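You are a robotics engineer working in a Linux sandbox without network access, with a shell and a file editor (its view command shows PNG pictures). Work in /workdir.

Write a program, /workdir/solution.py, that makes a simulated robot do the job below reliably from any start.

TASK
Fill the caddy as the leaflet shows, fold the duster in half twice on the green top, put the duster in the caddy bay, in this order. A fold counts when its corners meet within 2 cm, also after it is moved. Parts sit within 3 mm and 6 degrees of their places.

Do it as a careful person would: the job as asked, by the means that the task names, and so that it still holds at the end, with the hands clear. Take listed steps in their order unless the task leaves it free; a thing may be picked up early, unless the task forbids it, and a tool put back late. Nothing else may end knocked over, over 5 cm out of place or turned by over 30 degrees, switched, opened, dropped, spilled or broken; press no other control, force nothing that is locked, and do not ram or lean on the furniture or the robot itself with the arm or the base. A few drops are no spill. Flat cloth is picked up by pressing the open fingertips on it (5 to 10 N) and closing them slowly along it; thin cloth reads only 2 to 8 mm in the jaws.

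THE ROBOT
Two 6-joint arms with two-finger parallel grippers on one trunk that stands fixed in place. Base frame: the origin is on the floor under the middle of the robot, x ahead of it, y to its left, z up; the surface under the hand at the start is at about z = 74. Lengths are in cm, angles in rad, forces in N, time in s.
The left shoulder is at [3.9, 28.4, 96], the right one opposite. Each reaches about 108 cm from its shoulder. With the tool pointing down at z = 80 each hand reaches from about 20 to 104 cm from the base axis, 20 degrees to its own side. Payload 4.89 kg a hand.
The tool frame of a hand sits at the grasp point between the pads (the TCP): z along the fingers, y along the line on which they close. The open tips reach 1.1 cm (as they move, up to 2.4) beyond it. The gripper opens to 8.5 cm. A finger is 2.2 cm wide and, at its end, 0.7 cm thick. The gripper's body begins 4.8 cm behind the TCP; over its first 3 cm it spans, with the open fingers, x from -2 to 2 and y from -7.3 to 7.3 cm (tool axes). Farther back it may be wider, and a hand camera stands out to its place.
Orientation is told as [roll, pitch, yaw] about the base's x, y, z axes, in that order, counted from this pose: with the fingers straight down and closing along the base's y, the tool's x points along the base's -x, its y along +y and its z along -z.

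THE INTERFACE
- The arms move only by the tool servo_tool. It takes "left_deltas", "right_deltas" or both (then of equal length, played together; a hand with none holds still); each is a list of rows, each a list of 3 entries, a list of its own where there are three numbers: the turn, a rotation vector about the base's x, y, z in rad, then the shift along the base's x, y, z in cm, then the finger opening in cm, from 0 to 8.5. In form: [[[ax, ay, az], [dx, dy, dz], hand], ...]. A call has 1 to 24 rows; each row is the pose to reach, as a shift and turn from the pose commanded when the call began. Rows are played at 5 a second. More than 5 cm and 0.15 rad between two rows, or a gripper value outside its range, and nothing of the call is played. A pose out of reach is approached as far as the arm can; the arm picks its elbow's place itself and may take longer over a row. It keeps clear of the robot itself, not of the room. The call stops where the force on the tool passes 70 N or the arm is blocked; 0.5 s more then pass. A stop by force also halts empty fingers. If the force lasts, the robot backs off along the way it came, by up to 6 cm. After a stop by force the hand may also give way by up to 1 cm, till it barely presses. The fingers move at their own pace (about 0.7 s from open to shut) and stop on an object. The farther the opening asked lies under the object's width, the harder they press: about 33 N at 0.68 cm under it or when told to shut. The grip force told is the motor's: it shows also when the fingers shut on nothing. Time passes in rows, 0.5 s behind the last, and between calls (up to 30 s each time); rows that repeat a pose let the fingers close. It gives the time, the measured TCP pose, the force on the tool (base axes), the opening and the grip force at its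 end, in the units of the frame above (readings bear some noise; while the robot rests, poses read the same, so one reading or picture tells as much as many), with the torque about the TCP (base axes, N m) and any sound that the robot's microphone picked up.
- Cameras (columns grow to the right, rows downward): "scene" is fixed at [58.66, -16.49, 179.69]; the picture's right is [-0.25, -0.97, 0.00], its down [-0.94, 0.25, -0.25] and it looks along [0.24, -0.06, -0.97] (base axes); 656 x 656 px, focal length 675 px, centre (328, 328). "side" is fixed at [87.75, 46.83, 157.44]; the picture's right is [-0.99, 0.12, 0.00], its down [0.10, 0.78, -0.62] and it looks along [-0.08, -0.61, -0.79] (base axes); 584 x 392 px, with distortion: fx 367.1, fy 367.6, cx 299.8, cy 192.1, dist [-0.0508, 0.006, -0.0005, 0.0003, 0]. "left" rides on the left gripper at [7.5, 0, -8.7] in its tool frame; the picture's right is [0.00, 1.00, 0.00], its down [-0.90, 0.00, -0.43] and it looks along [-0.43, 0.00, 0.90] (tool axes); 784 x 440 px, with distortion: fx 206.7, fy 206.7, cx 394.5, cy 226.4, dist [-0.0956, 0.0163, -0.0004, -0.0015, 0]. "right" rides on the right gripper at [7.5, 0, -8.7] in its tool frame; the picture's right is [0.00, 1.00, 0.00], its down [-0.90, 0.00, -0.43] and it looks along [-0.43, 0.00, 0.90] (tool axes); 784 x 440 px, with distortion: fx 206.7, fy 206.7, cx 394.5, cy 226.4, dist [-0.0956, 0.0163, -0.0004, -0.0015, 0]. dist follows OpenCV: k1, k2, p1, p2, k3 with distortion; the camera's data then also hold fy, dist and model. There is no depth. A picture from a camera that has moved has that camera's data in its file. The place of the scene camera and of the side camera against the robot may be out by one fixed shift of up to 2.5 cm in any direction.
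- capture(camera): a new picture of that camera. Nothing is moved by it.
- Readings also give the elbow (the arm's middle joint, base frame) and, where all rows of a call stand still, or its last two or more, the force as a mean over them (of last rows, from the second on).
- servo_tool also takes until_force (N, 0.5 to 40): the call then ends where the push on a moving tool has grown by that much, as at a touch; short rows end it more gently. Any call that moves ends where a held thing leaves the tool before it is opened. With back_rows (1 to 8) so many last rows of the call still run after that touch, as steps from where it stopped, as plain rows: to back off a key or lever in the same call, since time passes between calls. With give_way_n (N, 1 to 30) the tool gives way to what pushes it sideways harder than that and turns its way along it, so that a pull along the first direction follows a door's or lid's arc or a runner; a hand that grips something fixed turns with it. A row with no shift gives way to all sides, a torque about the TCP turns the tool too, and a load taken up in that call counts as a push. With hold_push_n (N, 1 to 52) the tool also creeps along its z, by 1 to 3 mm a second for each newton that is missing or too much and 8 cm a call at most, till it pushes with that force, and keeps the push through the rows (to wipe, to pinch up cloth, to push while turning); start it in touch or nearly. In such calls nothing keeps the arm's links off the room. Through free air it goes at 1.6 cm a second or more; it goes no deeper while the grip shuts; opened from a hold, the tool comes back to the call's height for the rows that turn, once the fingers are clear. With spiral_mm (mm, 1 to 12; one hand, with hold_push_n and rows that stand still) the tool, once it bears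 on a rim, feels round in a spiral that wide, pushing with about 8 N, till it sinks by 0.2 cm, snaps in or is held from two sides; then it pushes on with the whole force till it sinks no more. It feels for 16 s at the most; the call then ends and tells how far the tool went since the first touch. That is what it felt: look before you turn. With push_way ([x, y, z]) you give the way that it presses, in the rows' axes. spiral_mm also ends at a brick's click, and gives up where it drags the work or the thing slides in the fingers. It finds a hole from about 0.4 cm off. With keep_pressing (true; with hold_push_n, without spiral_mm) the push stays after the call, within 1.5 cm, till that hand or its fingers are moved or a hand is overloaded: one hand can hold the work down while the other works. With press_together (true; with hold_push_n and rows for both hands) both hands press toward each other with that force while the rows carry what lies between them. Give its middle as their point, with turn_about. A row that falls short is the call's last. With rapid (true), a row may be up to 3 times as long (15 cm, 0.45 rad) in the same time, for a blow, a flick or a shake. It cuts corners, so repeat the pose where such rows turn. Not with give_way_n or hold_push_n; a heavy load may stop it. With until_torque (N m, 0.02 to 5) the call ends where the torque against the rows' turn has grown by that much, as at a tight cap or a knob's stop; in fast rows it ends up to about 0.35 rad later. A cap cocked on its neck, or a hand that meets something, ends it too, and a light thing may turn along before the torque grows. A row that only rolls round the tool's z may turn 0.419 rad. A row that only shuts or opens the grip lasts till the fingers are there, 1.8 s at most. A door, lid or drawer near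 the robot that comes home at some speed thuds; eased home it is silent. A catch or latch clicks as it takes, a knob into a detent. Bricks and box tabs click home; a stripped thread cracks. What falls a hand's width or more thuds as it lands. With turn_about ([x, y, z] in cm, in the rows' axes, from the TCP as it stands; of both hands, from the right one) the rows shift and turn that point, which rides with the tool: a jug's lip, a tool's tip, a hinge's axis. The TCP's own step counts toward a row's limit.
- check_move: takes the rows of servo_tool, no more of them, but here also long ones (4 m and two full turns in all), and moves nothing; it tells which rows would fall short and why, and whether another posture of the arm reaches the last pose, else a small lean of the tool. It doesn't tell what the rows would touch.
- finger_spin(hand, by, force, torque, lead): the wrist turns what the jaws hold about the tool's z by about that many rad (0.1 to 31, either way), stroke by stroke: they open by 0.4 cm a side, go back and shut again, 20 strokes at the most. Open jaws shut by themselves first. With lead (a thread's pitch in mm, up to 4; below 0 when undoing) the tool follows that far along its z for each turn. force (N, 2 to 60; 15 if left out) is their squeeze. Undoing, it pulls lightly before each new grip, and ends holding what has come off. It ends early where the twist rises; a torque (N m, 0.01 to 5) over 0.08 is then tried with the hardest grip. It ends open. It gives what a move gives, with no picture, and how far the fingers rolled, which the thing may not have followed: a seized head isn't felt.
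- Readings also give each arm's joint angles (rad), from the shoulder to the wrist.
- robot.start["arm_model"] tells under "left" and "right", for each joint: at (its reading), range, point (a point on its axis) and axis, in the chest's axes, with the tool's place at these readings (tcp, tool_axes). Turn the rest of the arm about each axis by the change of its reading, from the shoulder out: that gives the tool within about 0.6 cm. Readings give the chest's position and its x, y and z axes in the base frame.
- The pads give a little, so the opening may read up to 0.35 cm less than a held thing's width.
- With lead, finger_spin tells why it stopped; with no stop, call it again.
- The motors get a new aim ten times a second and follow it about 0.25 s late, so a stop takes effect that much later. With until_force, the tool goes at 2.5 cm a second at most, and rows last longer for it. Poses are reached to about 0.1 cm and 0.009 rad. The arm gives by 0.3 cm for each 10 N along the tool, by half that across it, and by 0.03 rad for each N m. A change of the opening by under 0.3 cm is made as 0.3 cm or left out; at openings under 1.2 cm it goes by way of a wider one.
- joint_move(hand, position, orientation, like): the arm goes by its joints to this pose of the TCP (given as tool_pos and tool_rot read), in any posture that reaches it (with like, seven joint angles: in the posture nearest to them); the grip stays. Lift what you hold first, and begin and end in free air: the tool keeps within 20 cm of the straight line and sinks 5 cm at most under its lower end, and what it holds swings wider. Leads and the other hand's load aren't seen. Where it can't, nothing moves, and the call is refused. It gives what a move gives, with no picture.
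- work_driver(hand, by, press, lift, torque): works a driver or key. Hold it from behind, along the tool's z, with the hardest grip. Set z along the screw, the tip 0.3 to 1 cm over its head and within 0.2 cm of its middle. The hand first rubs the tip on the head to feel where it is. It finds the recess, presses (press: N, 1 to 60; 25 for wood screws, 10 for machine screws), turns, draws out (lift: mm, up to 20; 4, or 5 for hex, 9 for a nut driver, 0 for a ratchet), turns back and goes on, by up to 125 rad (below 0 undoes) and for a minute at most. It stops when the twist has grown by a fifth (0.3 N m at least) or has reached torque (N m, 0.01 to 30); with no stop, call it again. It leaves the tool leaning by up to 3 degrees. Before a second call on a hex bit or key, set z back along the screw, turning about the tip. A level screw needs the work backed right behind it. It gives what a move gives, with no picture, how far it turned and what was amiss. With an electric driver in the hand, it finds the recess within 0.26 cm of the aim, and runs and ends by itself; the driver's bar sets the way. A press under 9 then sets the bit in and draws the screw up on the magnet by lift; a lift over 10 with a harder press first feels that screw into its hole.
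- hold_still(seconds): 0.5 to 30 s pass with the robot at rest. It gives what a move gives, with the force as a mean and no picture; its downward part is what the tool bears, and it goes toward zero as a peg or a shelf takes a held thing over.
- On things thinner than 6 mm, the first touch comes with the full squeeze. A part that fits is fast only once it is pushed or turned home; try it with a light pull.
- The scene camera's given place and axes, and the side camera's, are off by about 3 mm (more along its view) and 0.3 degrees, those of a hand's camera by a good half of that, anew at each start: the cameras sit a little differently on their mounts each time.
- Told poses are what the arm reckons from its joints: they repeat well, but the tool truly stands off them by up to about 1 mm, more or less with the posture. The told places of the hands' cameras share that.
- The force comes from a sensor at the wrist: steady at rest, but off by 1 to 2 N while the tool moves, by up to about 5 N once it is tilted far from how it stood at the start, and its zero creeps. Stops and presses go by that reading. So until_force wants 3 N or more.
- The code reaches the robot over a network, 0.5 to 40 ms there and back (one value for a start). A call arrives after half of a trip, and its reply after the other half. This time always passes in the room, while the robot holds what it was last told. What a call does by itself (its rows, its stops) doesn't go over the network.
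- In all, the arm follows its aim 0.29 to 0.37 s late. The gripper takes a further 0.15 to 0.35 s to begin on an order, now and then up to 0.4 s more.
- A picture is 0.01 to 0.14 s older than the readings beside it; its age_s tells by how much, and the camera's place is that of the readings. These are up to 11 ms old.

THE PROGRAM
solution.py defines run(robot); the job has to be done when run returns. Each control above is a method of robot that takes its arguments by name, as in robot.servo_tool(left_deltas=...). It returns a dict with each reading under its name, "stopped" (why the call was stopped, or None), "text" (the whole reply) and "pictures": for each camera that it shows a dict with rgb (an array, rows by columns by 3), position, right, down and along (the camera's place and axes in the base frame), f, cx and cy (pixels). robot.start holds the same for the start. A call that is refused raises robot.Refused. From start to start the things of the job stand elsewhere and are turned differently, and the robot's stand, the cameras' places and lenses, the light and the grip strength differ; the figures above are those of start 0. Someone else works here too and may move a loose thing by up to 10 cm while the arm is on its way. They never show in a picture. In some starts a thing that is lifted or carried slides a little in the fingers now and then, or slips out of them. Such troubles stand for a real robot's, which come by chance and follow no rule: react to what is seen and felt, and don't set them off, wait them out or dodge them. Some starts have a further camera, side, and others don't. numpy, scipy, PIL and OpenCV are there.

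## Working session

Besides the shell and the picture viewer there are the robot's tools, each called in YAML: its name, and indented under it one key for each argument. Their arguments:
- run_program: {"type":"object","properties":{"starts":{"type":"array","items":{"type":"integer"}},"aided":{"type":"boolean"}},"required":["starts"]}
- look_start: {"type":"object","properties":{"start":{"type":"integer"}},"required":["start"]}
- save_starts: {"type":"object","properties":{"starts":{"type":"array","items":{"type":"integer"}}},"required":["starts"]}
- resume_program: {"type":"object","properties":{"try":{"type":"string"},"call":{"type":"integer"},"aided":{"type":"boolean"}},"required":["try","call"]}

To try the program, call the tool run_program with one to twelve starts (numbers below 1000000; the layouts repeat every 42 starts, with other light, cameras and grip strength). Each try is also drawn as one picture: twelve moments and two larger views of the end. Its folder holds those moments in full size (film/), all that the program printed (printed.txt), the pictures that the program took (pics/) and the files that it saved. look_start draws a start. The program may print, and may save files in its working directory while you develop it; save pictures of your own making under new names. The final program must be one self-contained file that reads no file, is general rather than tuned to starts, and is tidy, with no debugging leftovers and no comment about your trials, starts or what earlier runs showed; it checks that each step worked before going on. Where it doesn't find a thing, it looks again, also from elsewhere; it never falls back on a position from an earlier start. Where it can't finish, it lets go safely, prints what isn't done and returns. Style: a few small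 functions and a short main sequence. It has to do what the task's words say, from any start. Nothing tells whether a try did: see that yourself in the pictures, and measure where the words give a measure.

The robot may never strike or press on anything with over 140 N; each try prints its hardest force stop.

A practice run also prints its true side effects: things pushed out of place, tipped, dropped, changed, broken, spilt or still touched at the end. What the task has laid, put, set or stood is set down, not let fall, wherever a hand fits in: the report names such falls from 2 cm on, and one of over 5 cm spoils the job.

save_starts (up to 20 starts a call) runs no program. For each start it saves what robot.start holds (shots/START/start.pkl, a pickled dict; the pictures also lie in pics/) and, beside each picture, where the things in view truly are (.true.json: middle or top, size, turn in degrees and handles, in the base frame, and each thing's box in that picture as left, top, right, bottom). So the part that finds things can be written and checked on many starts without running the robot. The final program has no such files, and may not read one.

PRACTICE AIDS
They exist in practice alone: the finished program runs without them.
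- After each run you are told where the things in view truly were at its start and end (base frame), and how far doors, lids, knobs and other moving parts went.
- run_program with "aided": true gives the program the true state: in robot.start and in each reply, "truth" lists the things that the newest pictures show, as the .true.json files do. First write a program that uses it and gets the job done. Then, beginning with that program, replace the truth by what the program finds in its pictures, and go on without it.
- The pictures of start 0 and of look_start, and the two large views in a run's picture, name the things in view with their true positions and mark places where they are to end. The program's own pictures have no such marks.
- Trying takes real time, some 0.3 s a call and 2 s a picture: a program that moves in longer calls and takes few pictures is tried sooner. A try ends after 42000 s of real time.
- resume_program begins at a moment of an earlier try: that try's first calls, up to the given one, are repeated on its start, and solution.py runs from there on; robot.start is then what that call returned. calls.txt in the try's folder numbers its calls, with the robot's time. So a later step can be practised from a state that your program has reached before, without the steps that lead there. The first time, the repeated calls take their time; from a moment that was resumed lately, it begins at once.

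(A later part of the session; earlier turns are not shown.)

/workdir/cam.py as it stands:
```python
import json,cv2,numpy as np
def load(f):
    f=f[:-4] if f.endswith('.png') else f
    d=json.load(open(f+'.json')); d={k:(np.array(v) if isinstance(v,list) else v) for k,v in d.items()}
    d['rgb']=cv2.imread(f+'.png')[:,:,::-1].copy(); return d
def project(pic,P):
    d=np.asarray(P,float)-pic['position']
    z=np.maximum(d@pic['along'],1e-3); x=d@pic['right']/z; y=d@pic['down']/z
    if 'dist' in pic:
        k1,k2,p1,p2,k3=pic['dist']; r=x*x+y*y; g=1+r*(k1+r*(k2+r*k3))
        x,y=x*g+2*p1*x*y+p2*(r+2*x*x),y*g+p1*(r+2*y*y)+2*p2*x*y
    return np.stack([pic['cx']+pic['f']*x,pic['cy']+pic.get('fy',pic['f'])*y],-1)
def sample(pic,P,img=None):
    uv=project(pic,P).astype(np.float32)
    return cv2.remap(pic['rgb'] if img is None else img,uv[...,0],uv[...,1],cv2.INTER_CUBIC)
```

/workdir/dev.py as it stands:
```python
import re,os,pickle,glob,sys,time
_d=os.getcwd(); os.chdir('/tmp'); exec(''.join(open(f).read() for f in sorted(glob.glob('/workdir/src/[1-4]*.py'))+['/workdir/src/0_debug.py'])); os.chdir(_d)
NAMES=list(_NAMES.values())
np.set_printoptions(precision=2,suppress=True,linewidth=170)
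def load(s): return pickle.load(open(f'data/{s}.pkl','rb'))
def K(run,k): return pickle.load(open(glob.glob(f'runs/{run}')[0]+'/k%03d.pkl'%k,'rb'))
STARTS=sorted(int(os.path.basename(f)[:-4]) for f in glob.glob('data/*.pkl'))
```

View /workdir/v/m.png

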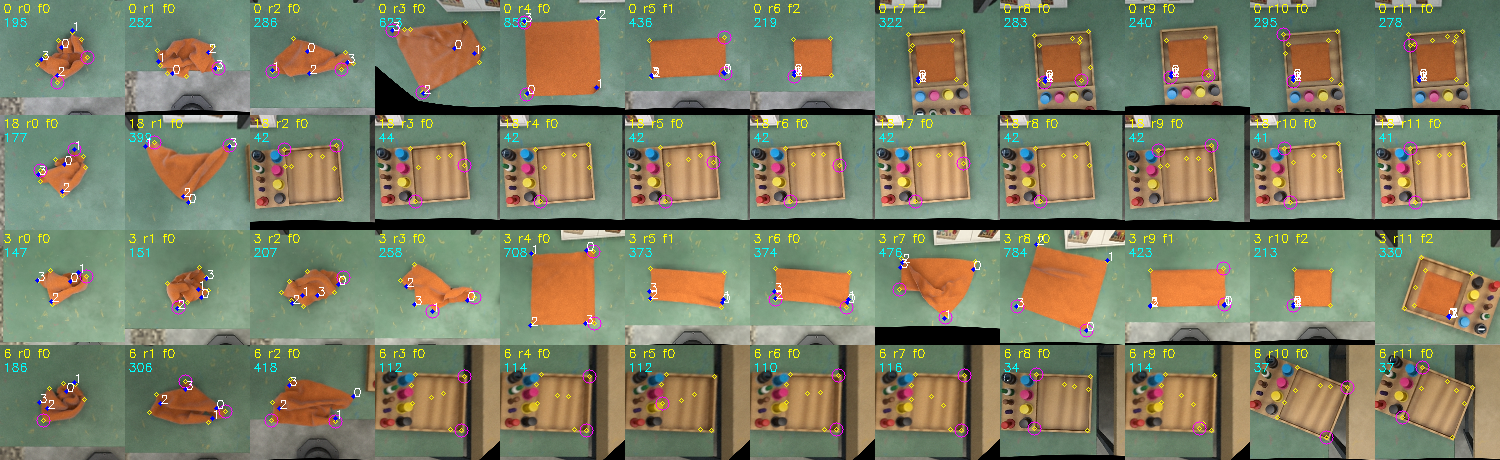

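```bash
cd /workdir && sed -n '/^round 1 /,/^round 2 /p' runs/034_start18/log.txt | cut -c1-130 | head -8; sed -n '/^round 1 /,/^round 3 /p' runs/034_start6/log.txt | cut -c1-130 | head -14;  sed -n '/FILLED/,/^round 6 /p' runs/034_start3/log.txt | cut -c1-120 | grep -v tips; cat > kv.py <<'E'
exec(open('dev.py').read())
from cam import sample
res=float(os.environ.get('RES',0.35)); ims=[]
for a in sys.argv[1:]:
    run,ks=a.split(':')
    for k in map(int,ks.split(',')):
        d=K(run,k); pic=d['pic']; c0=pic['position'][:2]+[6,0]
        u,w=np.meshgrid(28-np.arange(int(56/res))*res,25-np.arange(int(50/res))*res)
        im=sample(pic,np.stack([c0[0]+w,c0[1]+u,0*u+74.2],-1))[:,:,::-1].copy(); cv2.putText(im,f'{run[9:]} k{k}',(3,12),0,.4,(0,255,255)); ims.append(im)
n=min(len(ims),9); ims+=[ims[0]*0]*(-len(ims)%n)
cv2.imwrite('v/m.png',np.vstack([np.hstack(ims[i:i+n]) for i in range(0,len(ims),n)]))
E
```

```text
round 1 folds 0 k 58 t None [[78.5,2.5,74.1],[100.9,19.8,74.5],[80.7,4.8,74.1],[100.7,-13.9,75.9]] 0.47
   slid [69.51, 4.13] -1.04 28.41 False
   slid [64.84, 4.54] -0.01 29.19 False
   slid [59.9, 7.15] -0.06 23.58 False
   slid [60.16, 5.36] -0.04 21.94 False
   slid [87.45, -43.79] 0.66 23.79 False
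round 2 folds 0 k 70 t None [[65.3,10.3,1.7],[47.8,6.9,0.1],[58.3,12.0,1.5],[65.4,-4.8,0.1]] 0.29
round 1 folds 0 k 56 t None [[68.6,2.1,74.1],[64.6,3.6,75.2],[70.7,24.2,74.1],[76.1,14.4,74.1]] 0.38
   slid [56.59, 7.98] 0.05 20.19 False
   slid [50.49, 8.69] -0.01 21.01 False
   slid [60.68, 6.45] -2.72 23.97 False
   stopped in row 3 (left hand): the held thing left the tool; the comman
   slid [54.84, 7.92] -0.22 25.42 False
   stopped in row 3 (left hand): the held thing left the tool; the comman
   slid [50.02, 9.07] -0.02 25.53 False
round 2 folds 0 k 62 t None [[59.9,-10.8,74.1],[51.3,-3.5,75.1],[55.2,18.7,74.2],[64.6,14.9,74.1]] 0.51
   slid [69.2, -39.73] -0.8 20.39 False
   SHORT [74.75, -50.04, 77.91, -2.37, 0.0, 0.0, 72.5, -15.54, 97.15, -0.99, 0.0, -0.0]
   SHORT [74.75, -50.04, 72.61, -2.37, 0.0, 0.0, 72.26, -17.68, 95.24, -1.09, 0.01, -0.02]
   SHORT [70.32, 5.65, 94.47, -1.57, -0.0, 0.0, 70.34, 5.56, 88.87, -1.57, 0.0, -0.0]
   slid [68.23, -39.3] -0.72 19.74 False
FILLED 311.2
round 0 folds 0 k 55 t None [[75.6,24.2,74.1],[79.0,20.9,74.4],[67.4,31.7,74.1],[75.9,37.6,74.1]] 0.2
   pinch [75.8, 20.76, 74.72, -0.11, 0.0, 0.0] 0.4
round 1 folds 0 k 56 t None [[63.6,10.6,74.1],[66.8,12.0,77.6],[59.5,20.3,74.1],[71.5,8.8,74.3]] 0.19
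   pinch [63.24, 20.45, 74.27, -0.14, 0.0, 0.0] 0.78
round 2 folds 0 k 57 t None [[72.7,-0.9,74.1],[68.5,13.6,74.2],[65.1,17.3,75.5],[68.5,7.6,74.2]] 0.26
   pinch [74.93, 0.57, 74.25, 0.39, 0.0, 0.0] 0.37
round 3 folds 0 k 58 t None [[66.2,-15.4,74.1],[61.8,-1.2,74.1],[71.9,9.3,74.1],[64.6,5.8,74.1]] 0.32
   slid [55.44, 1.28] 0.09 17.5 False
   stopped in row 3 (left hand): the held thing left the tool; the comman
   slid [49.33, 1.98] 0.01 17.11 False
edge k 60 t None [[49.1,-5.0,73.5],[48.7,10.9,73.4],[66.4,18.0,74.1],[53.9,17.4,74.1]] 0.33
   scooped [0.19, 1.0, 0.6, 0.6] [0.4, 2.6, 1.9, 3.3]
   stretched 22.24 [0.19, 0.28]
round 4 folds 0 k 62 t None [[93.9,-6.5,74.7],[92.8,15.5,74.2],[63.9,15.9,74.3],[64.6,-6.3,74.3]] 0.86
   slid [55.94, 1.46] 0.03 29.15 True
   slid [50.08, 2.01] 0.01 29.15 True
   stopped in row 3 (left hand): the held thing left the tool; the comman
   slid [49.61, 2.05] -0.01 28.64 True
edge k 65 t None [[50.3,-12.7,73.8],[73.2,-12.7,74.2],[74.7,16.1,74.4],[52.6,16.7,74.3]] 0.84
   scooped [0.28, 1.3, 1.1, 4.0] [0.28, -1.5, 0.8, 2.6]
trail left k 66 t None [[67.2,-12.2,86.4],[60.2,-11.5,74.1],[61.0,18.1,74.4],[67.9,16.3,84.1]] 0.42
trail right k 67 t None [[67.2,-12.2,86.4],[60.2,-11.5,74.1],[61.0,18.1,74.4],[67.9,16.3,84.1]] 0.42
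round 5 folds 1 k 68 t None [[60.3,-10.8,74.6],[61.5,-11.5,74.1],[61.8,17.9,74.2],[64.9,18.1,74.5]] 0.46
   rectangle [66.66, 3.25] 1.49 [29.15, 13.0] 0.56
round 6 folds 0 k 69 t None [[60.3,-10.8,74.6],[61.5,-11.5,74.1],[61.8,17.9,74.2],[64.9,18.1,74.5]] 0.46
```

```bash
cd /workdir && ls && wc -l src/* && cat src/1_arms.py
```

```text
arms.py
base.py
build.py
cam.py
cl.py
cl0.py
cvis.py
data
dev.py
exp.py
fill.py
flat.py
kv.py
mont.py
old
pics
pv.py
rep.sh
runs
see.py
shots
showv.py
snap.py
solution.py
src
st.py
start0
sv.py
t1.py
t2.py
t3.py
t4.py
t5.py
top.py
truth.py
v
x1.py
x2.py
   21 src/0_debug.py
  181 src/1_arms.py
  256 src/2_see.py
  226 src/3_fill.py
  330 src/4_duster.py
 1014 total
"""Fills the proofing caddy, folds the duster twice and lays it in the caddy's bay.

Lengths are in cm and angles in rad, in the base frame; heights count from the green top.
"""
from collections import namedtuple
from copy import copy
from itertools import permutations, product

import cv2
import numpy as np
from scipy.ndimage import gaussian_filter1d, minimum_filter1d
from scipy.optimize import minimize
from scipy.spatial.transform import Rotation as Rot

TOP = 74.0
HANDS = ('left', 'right')
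SIGN = {'left': 1, 'right': -1}
BASES = {'left': np.array([6.0, 42.0, 96.0]), 'right': np.array([6.0, -42.0, 96.0])}
FINGER = 2.35       # from the TCP to the shut fingertips
UP = np.array([0, 0, 1.0])
HAND_DOWN = np.diag([-1.0, 1.0, -1.0])
DOWNWARD = dict(push_way=[0, 0, -1])


class Stuck(Exception):
    """A step of the job could not be done."""


# ---------------------------------------------------------------- geometry

def length(v):
    return np.linalg.norm(v, axis=-1)


def unit(v):
    return v / np.maximum(length(v), 1e-9)[..., None]


def cross2(a, b):
    return a[..., 0] * b[..., 1] - a[..., 1] * b[..., 0]


def angle_of(v):
    return np.arctan2(v[..., 1], v[..., 0])


def toward(angle):
    return np.stack([np.cos(angle), np.sin(angle)], -1)


def turned(v, angle):
    return np.asarray(v) @ [toward(angle), toward(angle + np.pi / 2)]


def wrap(angle):
    return (angle + np.pi) % (2 * np.pi) - np.pi


# ---------------------------------------------------------------- the arms

def pose(xy, height, yaw=0.0, tilt=(0.0, 0.0)):
    """A hand's pose: its fingertips' place, its roll about the fingers, and the way and angle that they lean."""
    return np.r_[xy, TOP + height, yaw, tilt].astype(float)


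def moved(q, dx=0.0, dy=0.0, dz=0.0):
    return q + [dx, dy, dz, 0, 0, 0]


def tool_of(q):
    """The TCP and the tool axes of a pose."""
    axes = (Rot.from_rotvec([q[5], -q[4], 0]) * Rot.from_euler('z', q[3])).as_matrix() @ HAND_DOWN
    return q[:3] - FINGER * axes[:, 2], axes


def pose_of(tip, axes, near):
    """The pose with these tool axes; its roll is counted within half a turn of `near`."""
    q = np.r_[tip, 0, unit(axes[:2, 2]) * np.arccos(min(1, -axes[2, 2]))]
    twist = (tool_of(q)[1] @ HAND_DOWN).T @ axes @ HAND_DOWN
    q[3] = near + wrap(angle_of(twist[:, 0]) - near)
    return q


def heading(hand, place):
    """The direction of the plane in which an arm reaches for a place."""
    v = place[:2] - BASES[hand][:2]
    return angle_of(v) + SIGN[hand] * np.arcsin(min(1, 13.3 / length(v)))


def in_reach(hand, q):
    tcp, axes = tool_of(q)
    wrist = tcp - 24.2 * axes[:, 2]
    way = toward(heading(hand, wrist))
    wrist = wrist - 10 * unit(np.cross(axes[:, 2], [-way[1], way[0], 0])) - BASES[hand]
    return np.hypot(wrist[:2] @ way, wrist[2]) < 80 and abs(q[3] - angle_of(way)) < 2.8


def within_reach(hand, q):
    """The pose, leaning outward as far as the arm needs."""
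    step = np.r_[0, 0, 0, 0, 0.02 * toward(heading(hand, q))]
    return next((q + k * step for k in range(55) if in_reach(hand, q + k * step)), q)


def rise(gap):
    """How much shorter the fingers are when open."""
    return 5.67 - np.sqrt(32.5 - (gap / 2 - 0.6) ** 2)


class Arms:
    """The robot, moved by poses. Each move tells whether it ran to its end."""

    def __init__(self, robot):
        self.robot, self.state = robot, robot.start
        self.grip = {hand: min(8.5, self.opening(hand)) for hand in HANDS}
        self.mounting = {hand: np.zeros(6) for hand in HANDS}

    def opening(self, hand):
        return self.state[hand + '_opening']

    def at(self, hand):
        axes = Rot.from_euler('xyz', self.state[hand + '_tool_rot']).as_matrix() @ HAND_DOWN
        tip = self.state[hand + '_tool_pos'] + FINGER * axes[:, 2]
        return pose_of(tip, axes, heading(hand, tip))

    def play(self, rows, **options):
        """Plays rows of {hand: (pose, opening)}."""
        last = {hand: self.at(hand) for hand in rows[0]}
        for first in range(0, len(rows), 24):
            deltas = {hand + '_deltas': [] for hand in last}
            for hand in last:
                place0, axes0 = tool_of(last[hand])
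                for row in rows[first:first + 24]:
                    last[hand], self.grip[hand] = row[hand]
                    place, axes = tool_of(last[hand])
                    turn = Rot.from_matrix(axes @ axes0.T).as_rotvec()
                    deltas[hand + '_deltas'].append([turn.tolist(), (place - place0).tolist(), float(self.grip[hand])])
            try:
                self.state = self.robot.servo_tool(**deltas, **options)
            except self.robot.Refused:
                log('   REFUSED', __import__('sys').exc_info()[1])
                return False
            if self.state['stopped']:
                log('   stopped', self.state['stopped'][8:70]) if not options else None
                return False
        log('   SHORT', *[np.r_[q, self.at(h)] for h, q in last.items()]) if any(length(q[:3] - self.at(h)[:3]) > 2 for h, q in last.items()) else None
        return all(length(q[:3] - self.at(hand)[:3]) < 2 for hand, q in last.items())

    def move(self, *waypoints, step=4.5, grip=None, settle=0, **options):
        """Moves in straight lines through waypoints of {hand: pose}, then rests for `settle` rows."""
        last = {hand: self.at(hand) for hand in waypoints[0]}
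        rows = []
        for point in waypoints:
            point = {hand: within_reach(hand, q) for hand, q in point.items()}
            spans = [q - last[hand] for hand, q in point.items()]
            count = 1 + int(max(max(length(span[:3]) / step, length(span[3:]) / 0.135) for span in spans))
            rows += [{hand: (last[hand] + (q - last[hand]) * k / count, self.grip[hand] if grip is None else grip)
                      for hand, q in point.items()} for k in range(1, count + 1)]
            last = point
        return self.play(rows + rows[-1:] * settle, **options)

    def lift(self, hands, by, **options):
        return self.move({hand: moved(self.at(hand), dz=by) for hand in hands}, **options)

    def set_grip(self, hands, opening, rows=3, **options):
        return self.play([{hand: (self.at(hand), opening) for hand in hands}] * rows, **options)

    def park_other(self, hand):
        """Takes the other hand out of this one's way."""
        other = HANDS[hand == 'left']
        rest = pose([46, 52 * SIGN[other]], 28)
        if length(self.at(other) - rest) > 1:
            self.move({other: rest})

    def look(self, hand, q=None):
        """A view from the hand's camera, taken at a pose if one is given."""
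        if q is not None:
            self.move({hand: q}, grip=8.5, settle=2)
        reply = self.robot.capture(camera=hand)
        keep(reply, hand)  #D
        return View(reply['pictures'][hand]).remounted(self.mounting[hand])
```

```bash
cd /workdir && cat src/2_see.py
```

```text
# ---------------------------------------------------------------- seeing

# Brightness, red over green and blue over green (logarithms, counted from the green top's), and how far the ratios stray.
COLOURS = {
    'cyan': (-0.3, -1.0, 0.46, 0.25), 'magenta': (-0.2, 1.25, 0.7, 0.17), 'yellow': (-0.05, 0.34, -1.1, 0.2),
    'black': (-0.9, 0.15, 0.14, 0.08), 'grey': (-0.1, 0.13, 0.12, 0.05), 'white': (0.2, 0.19, 0.09, 0.05),
    'green': (-0.7, -0.58, -0.3, 0.15), 'brown': (-0.8, 0.53, -0.11, 0.07), 'purple': (-0.7, 0.43, 0.7, 0.12),
    'red': (-0.5, 1.2, 0.06, 0.14), 'orange': (-0.3, 0.76, -0.34, 0.11), 'wood': (-0.1, 0.44, -0.16, 0.07),
    'glass': (-0.6, 0.0, 0.0, 0.08)}
LAYER = {colour: k + 1 for k, colour in enumerate(COLOURS)}
CLEAR_ROWS = 248    # the fingers hide the rest of a hand camera's picture
CIRCLE = toward(np.linspace(0, 2 * np.pi, 24, endpoint=False))


class View:
    """A hand camera's picture, freed of distortion and sorted by colour."""

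    def __init__(self, picture):
        self.lens = np.array([[picture['f'], 0, picture['cx']], [0, picture['fy'], picture['cy']], [0, 0, 1]])
        self.place = picture['position']
        self.axes = np.array([picture['right'], picture['down'], picture['along']])
        rgb = cv2.undistort(picture['rgb'], self.lens, np.asarray(picture['dist']))[:CLEAR_ROWS]
        light = np.log(cv2.GaussianBlur(rgb.astype(np.float32), (0, 0), 0.7) + 12)
        shade = light @ np.float32([[1 / 3, 1, 0], [1 / 3, -1, -1], [1 / 3, 0, 1]])
        greenish = (shade[..., 1] < -0.12) & (shade[..., 2] < 0.03)
        self.shade = shade - np.median(shade[greenish] if greenish.any() else shade[0], 0)
        self.likeness = np.float32([np.zeros(rgb.shape[:2])] + [self.like(colour) for colour in COLOURS])

    def away_from(self, colour):
        *shade, stray = COLOURS[colour]
        return length((self.shade - np.float32(shade)) / np.float32([0.3, stray, stray]))

    def like(self, colour):
        """From -1 to 1: how much each pixel looks like a colour rather than like the top or anything else."""
        shade, weights = np.float32(COLOURS[colour][:3]), np.float32([0.15, 1, 1])
        share = self.shade @ (weights ** 2 * shade) / np.sum((weights * shade) ** 2)
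        limit = np.minimum(3, self.away_from('wood')) if colour == 'brown' else 3
        return np.clip(np.minimum(limit - self.away_from(colour), 4 * share - 2), -1, 1)

    def remounted(self, error):
        """The view with its camera shifted and turned in its own axes."""
        view = copy(self)
        view.place = self.place + error[:3] @ self.axes
        view.axes = Rot.from_rotvec(error[3:]).as_matrix() @ self.axes
        return view

    def pixels(self, points):
        seen = (points - self.place) @ self.axes.T @ self.lens.T
        return seen[..., :2] / np.maximum(seen[..., 2:], 1.0)

    def shows(self, points):
        """Whether all the points are well inside the picture."""
        pixels = self.pixels(points)
        return np.all((pixels > 4) & (pixels < np.subtract(self.shade.shape[1::-1], 5)))

    def points(self, pixels, height):
        rays = np.c_[pixels, np.ones(len(pixels))] @ np.linalg.inv(self.lens).T @ self.axes
        return self.place + rays * (TOP + height - self.place[2]) / np.minimum(rays[:, 2:], -0.01)

    def patches(self, colours, height):
        """The places of part-sized patches of these colours, supposing that they are at this height."""
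        mask = self.likeness[[LAYER[colour] for colour in colours]].max(0) > 0
        _, _, stats, middles = cv2.connectedComponentsWithStats(mask.astype(np.uint8))
        places, sizes = self.points(middles[1:], height), stats[1:, cv2.CC_STAT_AREA]
        areas = sizes * ((places - self.place) @ self.axes[2] / self.lens[0, 0]) ** 2
        return places[(sizes > 8) & (areas > 1.5) & (areas < 90) & (length(places - self.place) < 65)]

    def outline(self, likeness, height):
        """The border of the largest patch: points 0.25 apart, anticlockwise from above. None if it is small."""
        mask = cv2.resize(likeness, None, fx=2, fy=2) > 0
        borders = cv2.findContours(mask.astype(np.uint8), cv2.RETR_EXTERNAL, cv2.CHAIN_APPROX_NONE)[0]
        if max(map(cv2.contourArea, borders), default=0) < 4000:
            return None
        border = self.points(max(borders, key=cv2.contourArea)[:, 0] / 2 - 0.25, height)[:, :2]
        border = gaussian_filter1d(border, 2, axis=0, mode='wrap')[::1 if area_of(border) > 0 else -1]
        along = np.r_[0, np.cumsum(length(np.diff(border, axis=0)))]
        return np.stack([np.interp(np.arange(0, along[-1], 0.25), along, values) for values in border.T], 1)

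    def duster(self, height=0.2):
        return self.outline(self.likeness[LAYER['orange']], height)

    def ignore(self, ring):
        """Makes the pixels between two rows of points count for no colour and against none."""
        mask = np.zeros(self.shade.shape[:2], np.uint8)
        cv2.fillPoly(mask, np.int32(self.pixels(ring) * 16), 1, cv2.LINE_8, 4)
        self.likeness[:, mask > 0] = 0

    def match(self, pieces):
        """Paints convex pieces, (points, colour), over the picture; gives their summed likeness and their area."""
        drawn = [(self.pixels(points), colour) for points, colour in pieces]
        extent = np.vstack([uv for uv, _ in drawn])
        (u0, v0), (u1, v1) = np.clip([extent.min(0), extent.max(0) + 2], 0, self.shade.shape[1::-1]).astype(int)
        layers = np.zeros((1, v1 - v0, u1 - u0), np.uint8)
        if not layers.size:
            return np.zeros(2)
        for uv, colour in drawn:
            cv2.fillConvexPoly(layers[0], cv2.convexHull(np.int32((uv - [u0, v0]) * 16)), LAYER[colour], cv2.LINE_8, 4)
        return np.array([np.take_along_axis(self.likeness[:, v0:v1, u0:u1], layers, 0).sum(), np.count_nonzero(layers)])


def area_of(outline):
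    return cross2(outline, np.roll(outline, -1, 0)).sum() / 2


def best_near(score, start, steps):
    """The numbers near `start` that score highest."""
    shift = np.zeros(len(start))
    for size in (1, 0.3):
        options = dict(initial_simplex=np.vstack([shift, shift + size * np.eye(len(start))]), xatol=0.02, fatol=np.inf)
        shift = minimize(lambda p: -score(start + p * steps), shift, method='Nelder-Mead', options=options).x
    return start + shift * steps


def front_edge(view):
    """How far ahead the green top begins."""
    border = view.outline(0.09 - length(view.shade[..., 1:]), 0)
    x = border[abs(border[:, 1] - view.place[1]) < 14, 0]
    return np.median(x[x < np.percentile(x, 5) + 1])


# ---------------------------------------------------------------- the caddy and its parts

# hole: in the caddy's axes; width: in the jaws; grip: the fingertips' height; bands: (height, radius, colour) from the foot up
Part = namedtuple('Part', 'name hole width grip bands')
Spot = namedtuple('Spot', 'foot axis')

PARTS = [   # in the leaflet's order
    *(Part(colour + ' ink pot', (x, -7.2), 3.2, 2.3, ((0, 1.6, 'glass'), (0.4, 1.6, colour), (4.2, 1.6, colour)))
      for colour, x in (('cyan', -7.8), ('magenta', -2.6), ('yellow', 2.6), ('black', 7.8))),
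    Part('magnifier', (-8.3, -13.5), 4.0, 2.1,
         ((0, 2, 'grey'), (1.8, 2, 'black'), (3.4, 1.97, 'black'), (3.5, 1.65, 'black'), (4.8, 1.65, 'black'))),
    Part('dropper bottle', (-3.5, -13.5), 2.6, 2.3,
         ((0, 1.3, 'white'), (1.6, 1.3, 'green'), (3.3, 1.3, 'white'), (4, 1.3, 'white'), (4.6, 0.78, 'green'),
          (6, 0.78, 'green'), (7, 0.3, 'green'))),
    Part('dabber', (0.3, -13.5), 1.7, 2.6,
         tuple((z, r, 'brown') for z, r in ((0, 1.1), (1.4, 1.1), (1.5, 0.65), (3.9, 0.65), (4, 0.85), (5.2, 0.85)))),
    Part('crayon', (3.9, -13.5), 1.6, 2.1, tuple((z, r, 'purple') for z, r in ((0, 0.78), (3.6, 0.78), (4.6, 0.3)))),
    Part('stamp', (8.4, -13.5), 2.5, 2.6,
         tuple((z, r, 'red') for z, r in ((0, 1.8), (1.5, 1.8), (1.6, 0.75), (3.4, 0.75), (3.5, 1.25), (5, 1.25))))]
CADDY_CORNERS = [(x, y) for x in (-11, 11) for y in (-17, 17)]
BAY, BAY_SIDE = (0, 6.1), 20.2
FLOOR, RIM = 0.8, 2.2       # heights in the caddy


def tall(part):
    return part.bands[-1][0]


def middle(part, spot):
    return spot.foot + spot.axis * tall(part) / 2


def stands(spot):
    return spot.axis[2] > 0.96


def on_caddy(caddy, xy):
    """A place given in the caddy's own axes; the caddy is (x, y, turn)."""
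    return caddy[:2] + turned(xy, caddy[2])


def level(xy, height):
    return np.c_[xy, np.full(len(xy), TOP + height)]


def match_caddy(views, caddy):
    pieces = [(np.vstack([level(on_caddy(caddy, CADDY_CORNERS), height) for height in (0, RIM)]), 'wood')]
    for pot in PARTS[:4]:
        for radius, colour in ((2.2, pot.bands[1][2]), (1.65, 'wood')):
            pieces.append((level(on_caddy(caddy, pot.hole + radius * CIRCLE), RIM), colour))
    return sum(view.match(pieces) for view in views)


def find_caddy(views, last=None):
    """The caddy, sought where it was, else round every patch that may be one of its rings. None if it isn't in view."""
    guesses = [last] if last is not None else [
        np.r_[place[:2] - turned(pot.hole, turn), turn] for view in views for pot in PARTS[:3]
        for place in view.patches([pot.bands[1][2]], RIM) for turn in angle_of(CIRCLE)]
    if not guesses:
        return None

    def score(caddy):
        return match_caddy(views, caddy)[0]
    caddy = best_near(score, max(guesses, key=score), [0.6, 0.6, 0.04])
    likeness, area = match_caddy(views, caddy)
    log('   caddy?', caddy, likeness / max(area, 1), area) if likeness < 0.5 * area or area < 8000 else None
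    if area > 5000 and likeness > 0.4 * area:
        return caddy
    return None if last is None else find_caddy(views)


def mounting_error(views, caddy):
    """The camera's shift and turn that make views from different sides agree about the caddy."""
    usual = np.repeat([0.15, 0.003], 3)

    def score(p):
        return match_caddy([view.remounted(p[:6]) for view in views], p[6:])[0] - 5 * np.sum((p[:6] / usual) ** 2)
    return best_near(score, np.r_[np.zeros(6), caddy], np.r_[usual, 0.15, 0.15, 0.005])[:6]


def match_part(views, part, spot, grow=0.0):
    across = unit(np.cross(spot.axis, [0.6, 0.7, 0.1]))
    ring = CIRCLE @ [across, np.cross(spot.axis, across)]
    ends = grow * np.linspace(-1, 1, len(part.bands))
    hidden = RIM - FLOOR if spot.foot[2] == TOP + FLOOR else 0
    rims = [spot.foot + (max(z, hidden) + end) * spot.axis + (radius + grow) * ring
            for (z, radius, _), end in zip(part.bands, ends)]
    pieces = [(np.vstack(rims[k:k + 2]), band[2]) for k, band in enumerate(part.bands[:-1])]
    return sum(view.match(pieces if (view.place - middle(part, spot)) @ spot.axis > 0 else pieces[::-1]) for view in views)


def quality(views, part, spot):
    """Near 1 where the part's colours fill its outline, up to its top, and end there."""
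    (inner, _), (outer, area) = (match_part(views, part, spot, grow) for grow in (0, 0.7))
    top, top_area = match_part(views, part._replace(bands=part.bands[-2:]), spot)
    return (2 * inner - outer) / (area + 100) + min(0, top / (top_area + 1) + 0.1)


def fit_upright(views, part, xy, height):
    def spot(p):
        return Spot(np.r_[p, TOP + height], UP)
    return spot(best_near(lambda p: match_part(views, part, spot(p))[0], xy, [0.5, 0.5]))


def fit_freely(views, part, guess):
    sideways = np.linalg.svd([guess.axis])[2][1:]

    def spot(p):
        axis = unit(guess.axis + p[3:] @ sideways)
        return Spot(p[:3] - axis * tall(part) / 2, axis)
    start = np.r_[middle(part, guess), 0, 0]
    return spot(best_near(lambda p: match_part(views, part, spot(p))[0], start, [0.5, 0.5, 1, 0.3, 0.3]))


def find_part(views, part, caddy, may_be_at):
    """Where a part stands or lies, if it is in view at a place that passes the test."""
    for view, pot in product(views, PARTS[:4]):
        view.ignore(np.array([level(on_caddy(caddy, pot.hole + radius * CIRCLE), RIM) for radius in (1.65, 2.3)]))
    colours = [colour for _, _, colour in part.bands if colour != 'glass']
    places = [place for view in views for place in view.patches(colours, 2.5) if may_be_at(place[:2])]
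    axes = [UP] + [np.r_[way, 0] for way in CIRCLE[::3]]
    seated = Spot(np.r_[on_caddy(caddy, part.hole), TOP + FLOOR], UP)

    def rating(spot):
        return quality(views, part, spot) + 0.08 * (spot.axis is UP) + 0.07 * (spot is seated)
    guesses = [max((Spot(place - axis * tall(part) / 2, axis) for axis in axes), key=rating) for place in places]
    fits = [fit_freely(views, part, guess) for guess in sorted(guesses, key=rating)[-6:]]
    for spot in sorted(fits, key=rating)[-2:]:
        place = middle(part, spot)[:2]
        on_it = np.all(abs(turned(place - caddy[:2], -caddy[2])) < [11, 17])
        fits.append(fit_upright(views, part, place, RIM if on_it else 0))
        fits.append(fit_freely(views, part, Spot(spot.foot + tall(part) * spot.axis, -spot.axis)))
    fits = [spot for spot in fits + [seated] if may_be_at(spot.foot[:2])]
    keep_fit(part, [(rating(spot), spot) for spot in fits], None if len(views) > 2 else 1)  #D
    return max((spot for spot in fits if rating(spot) > 0.4), key=rating, default=None)
```

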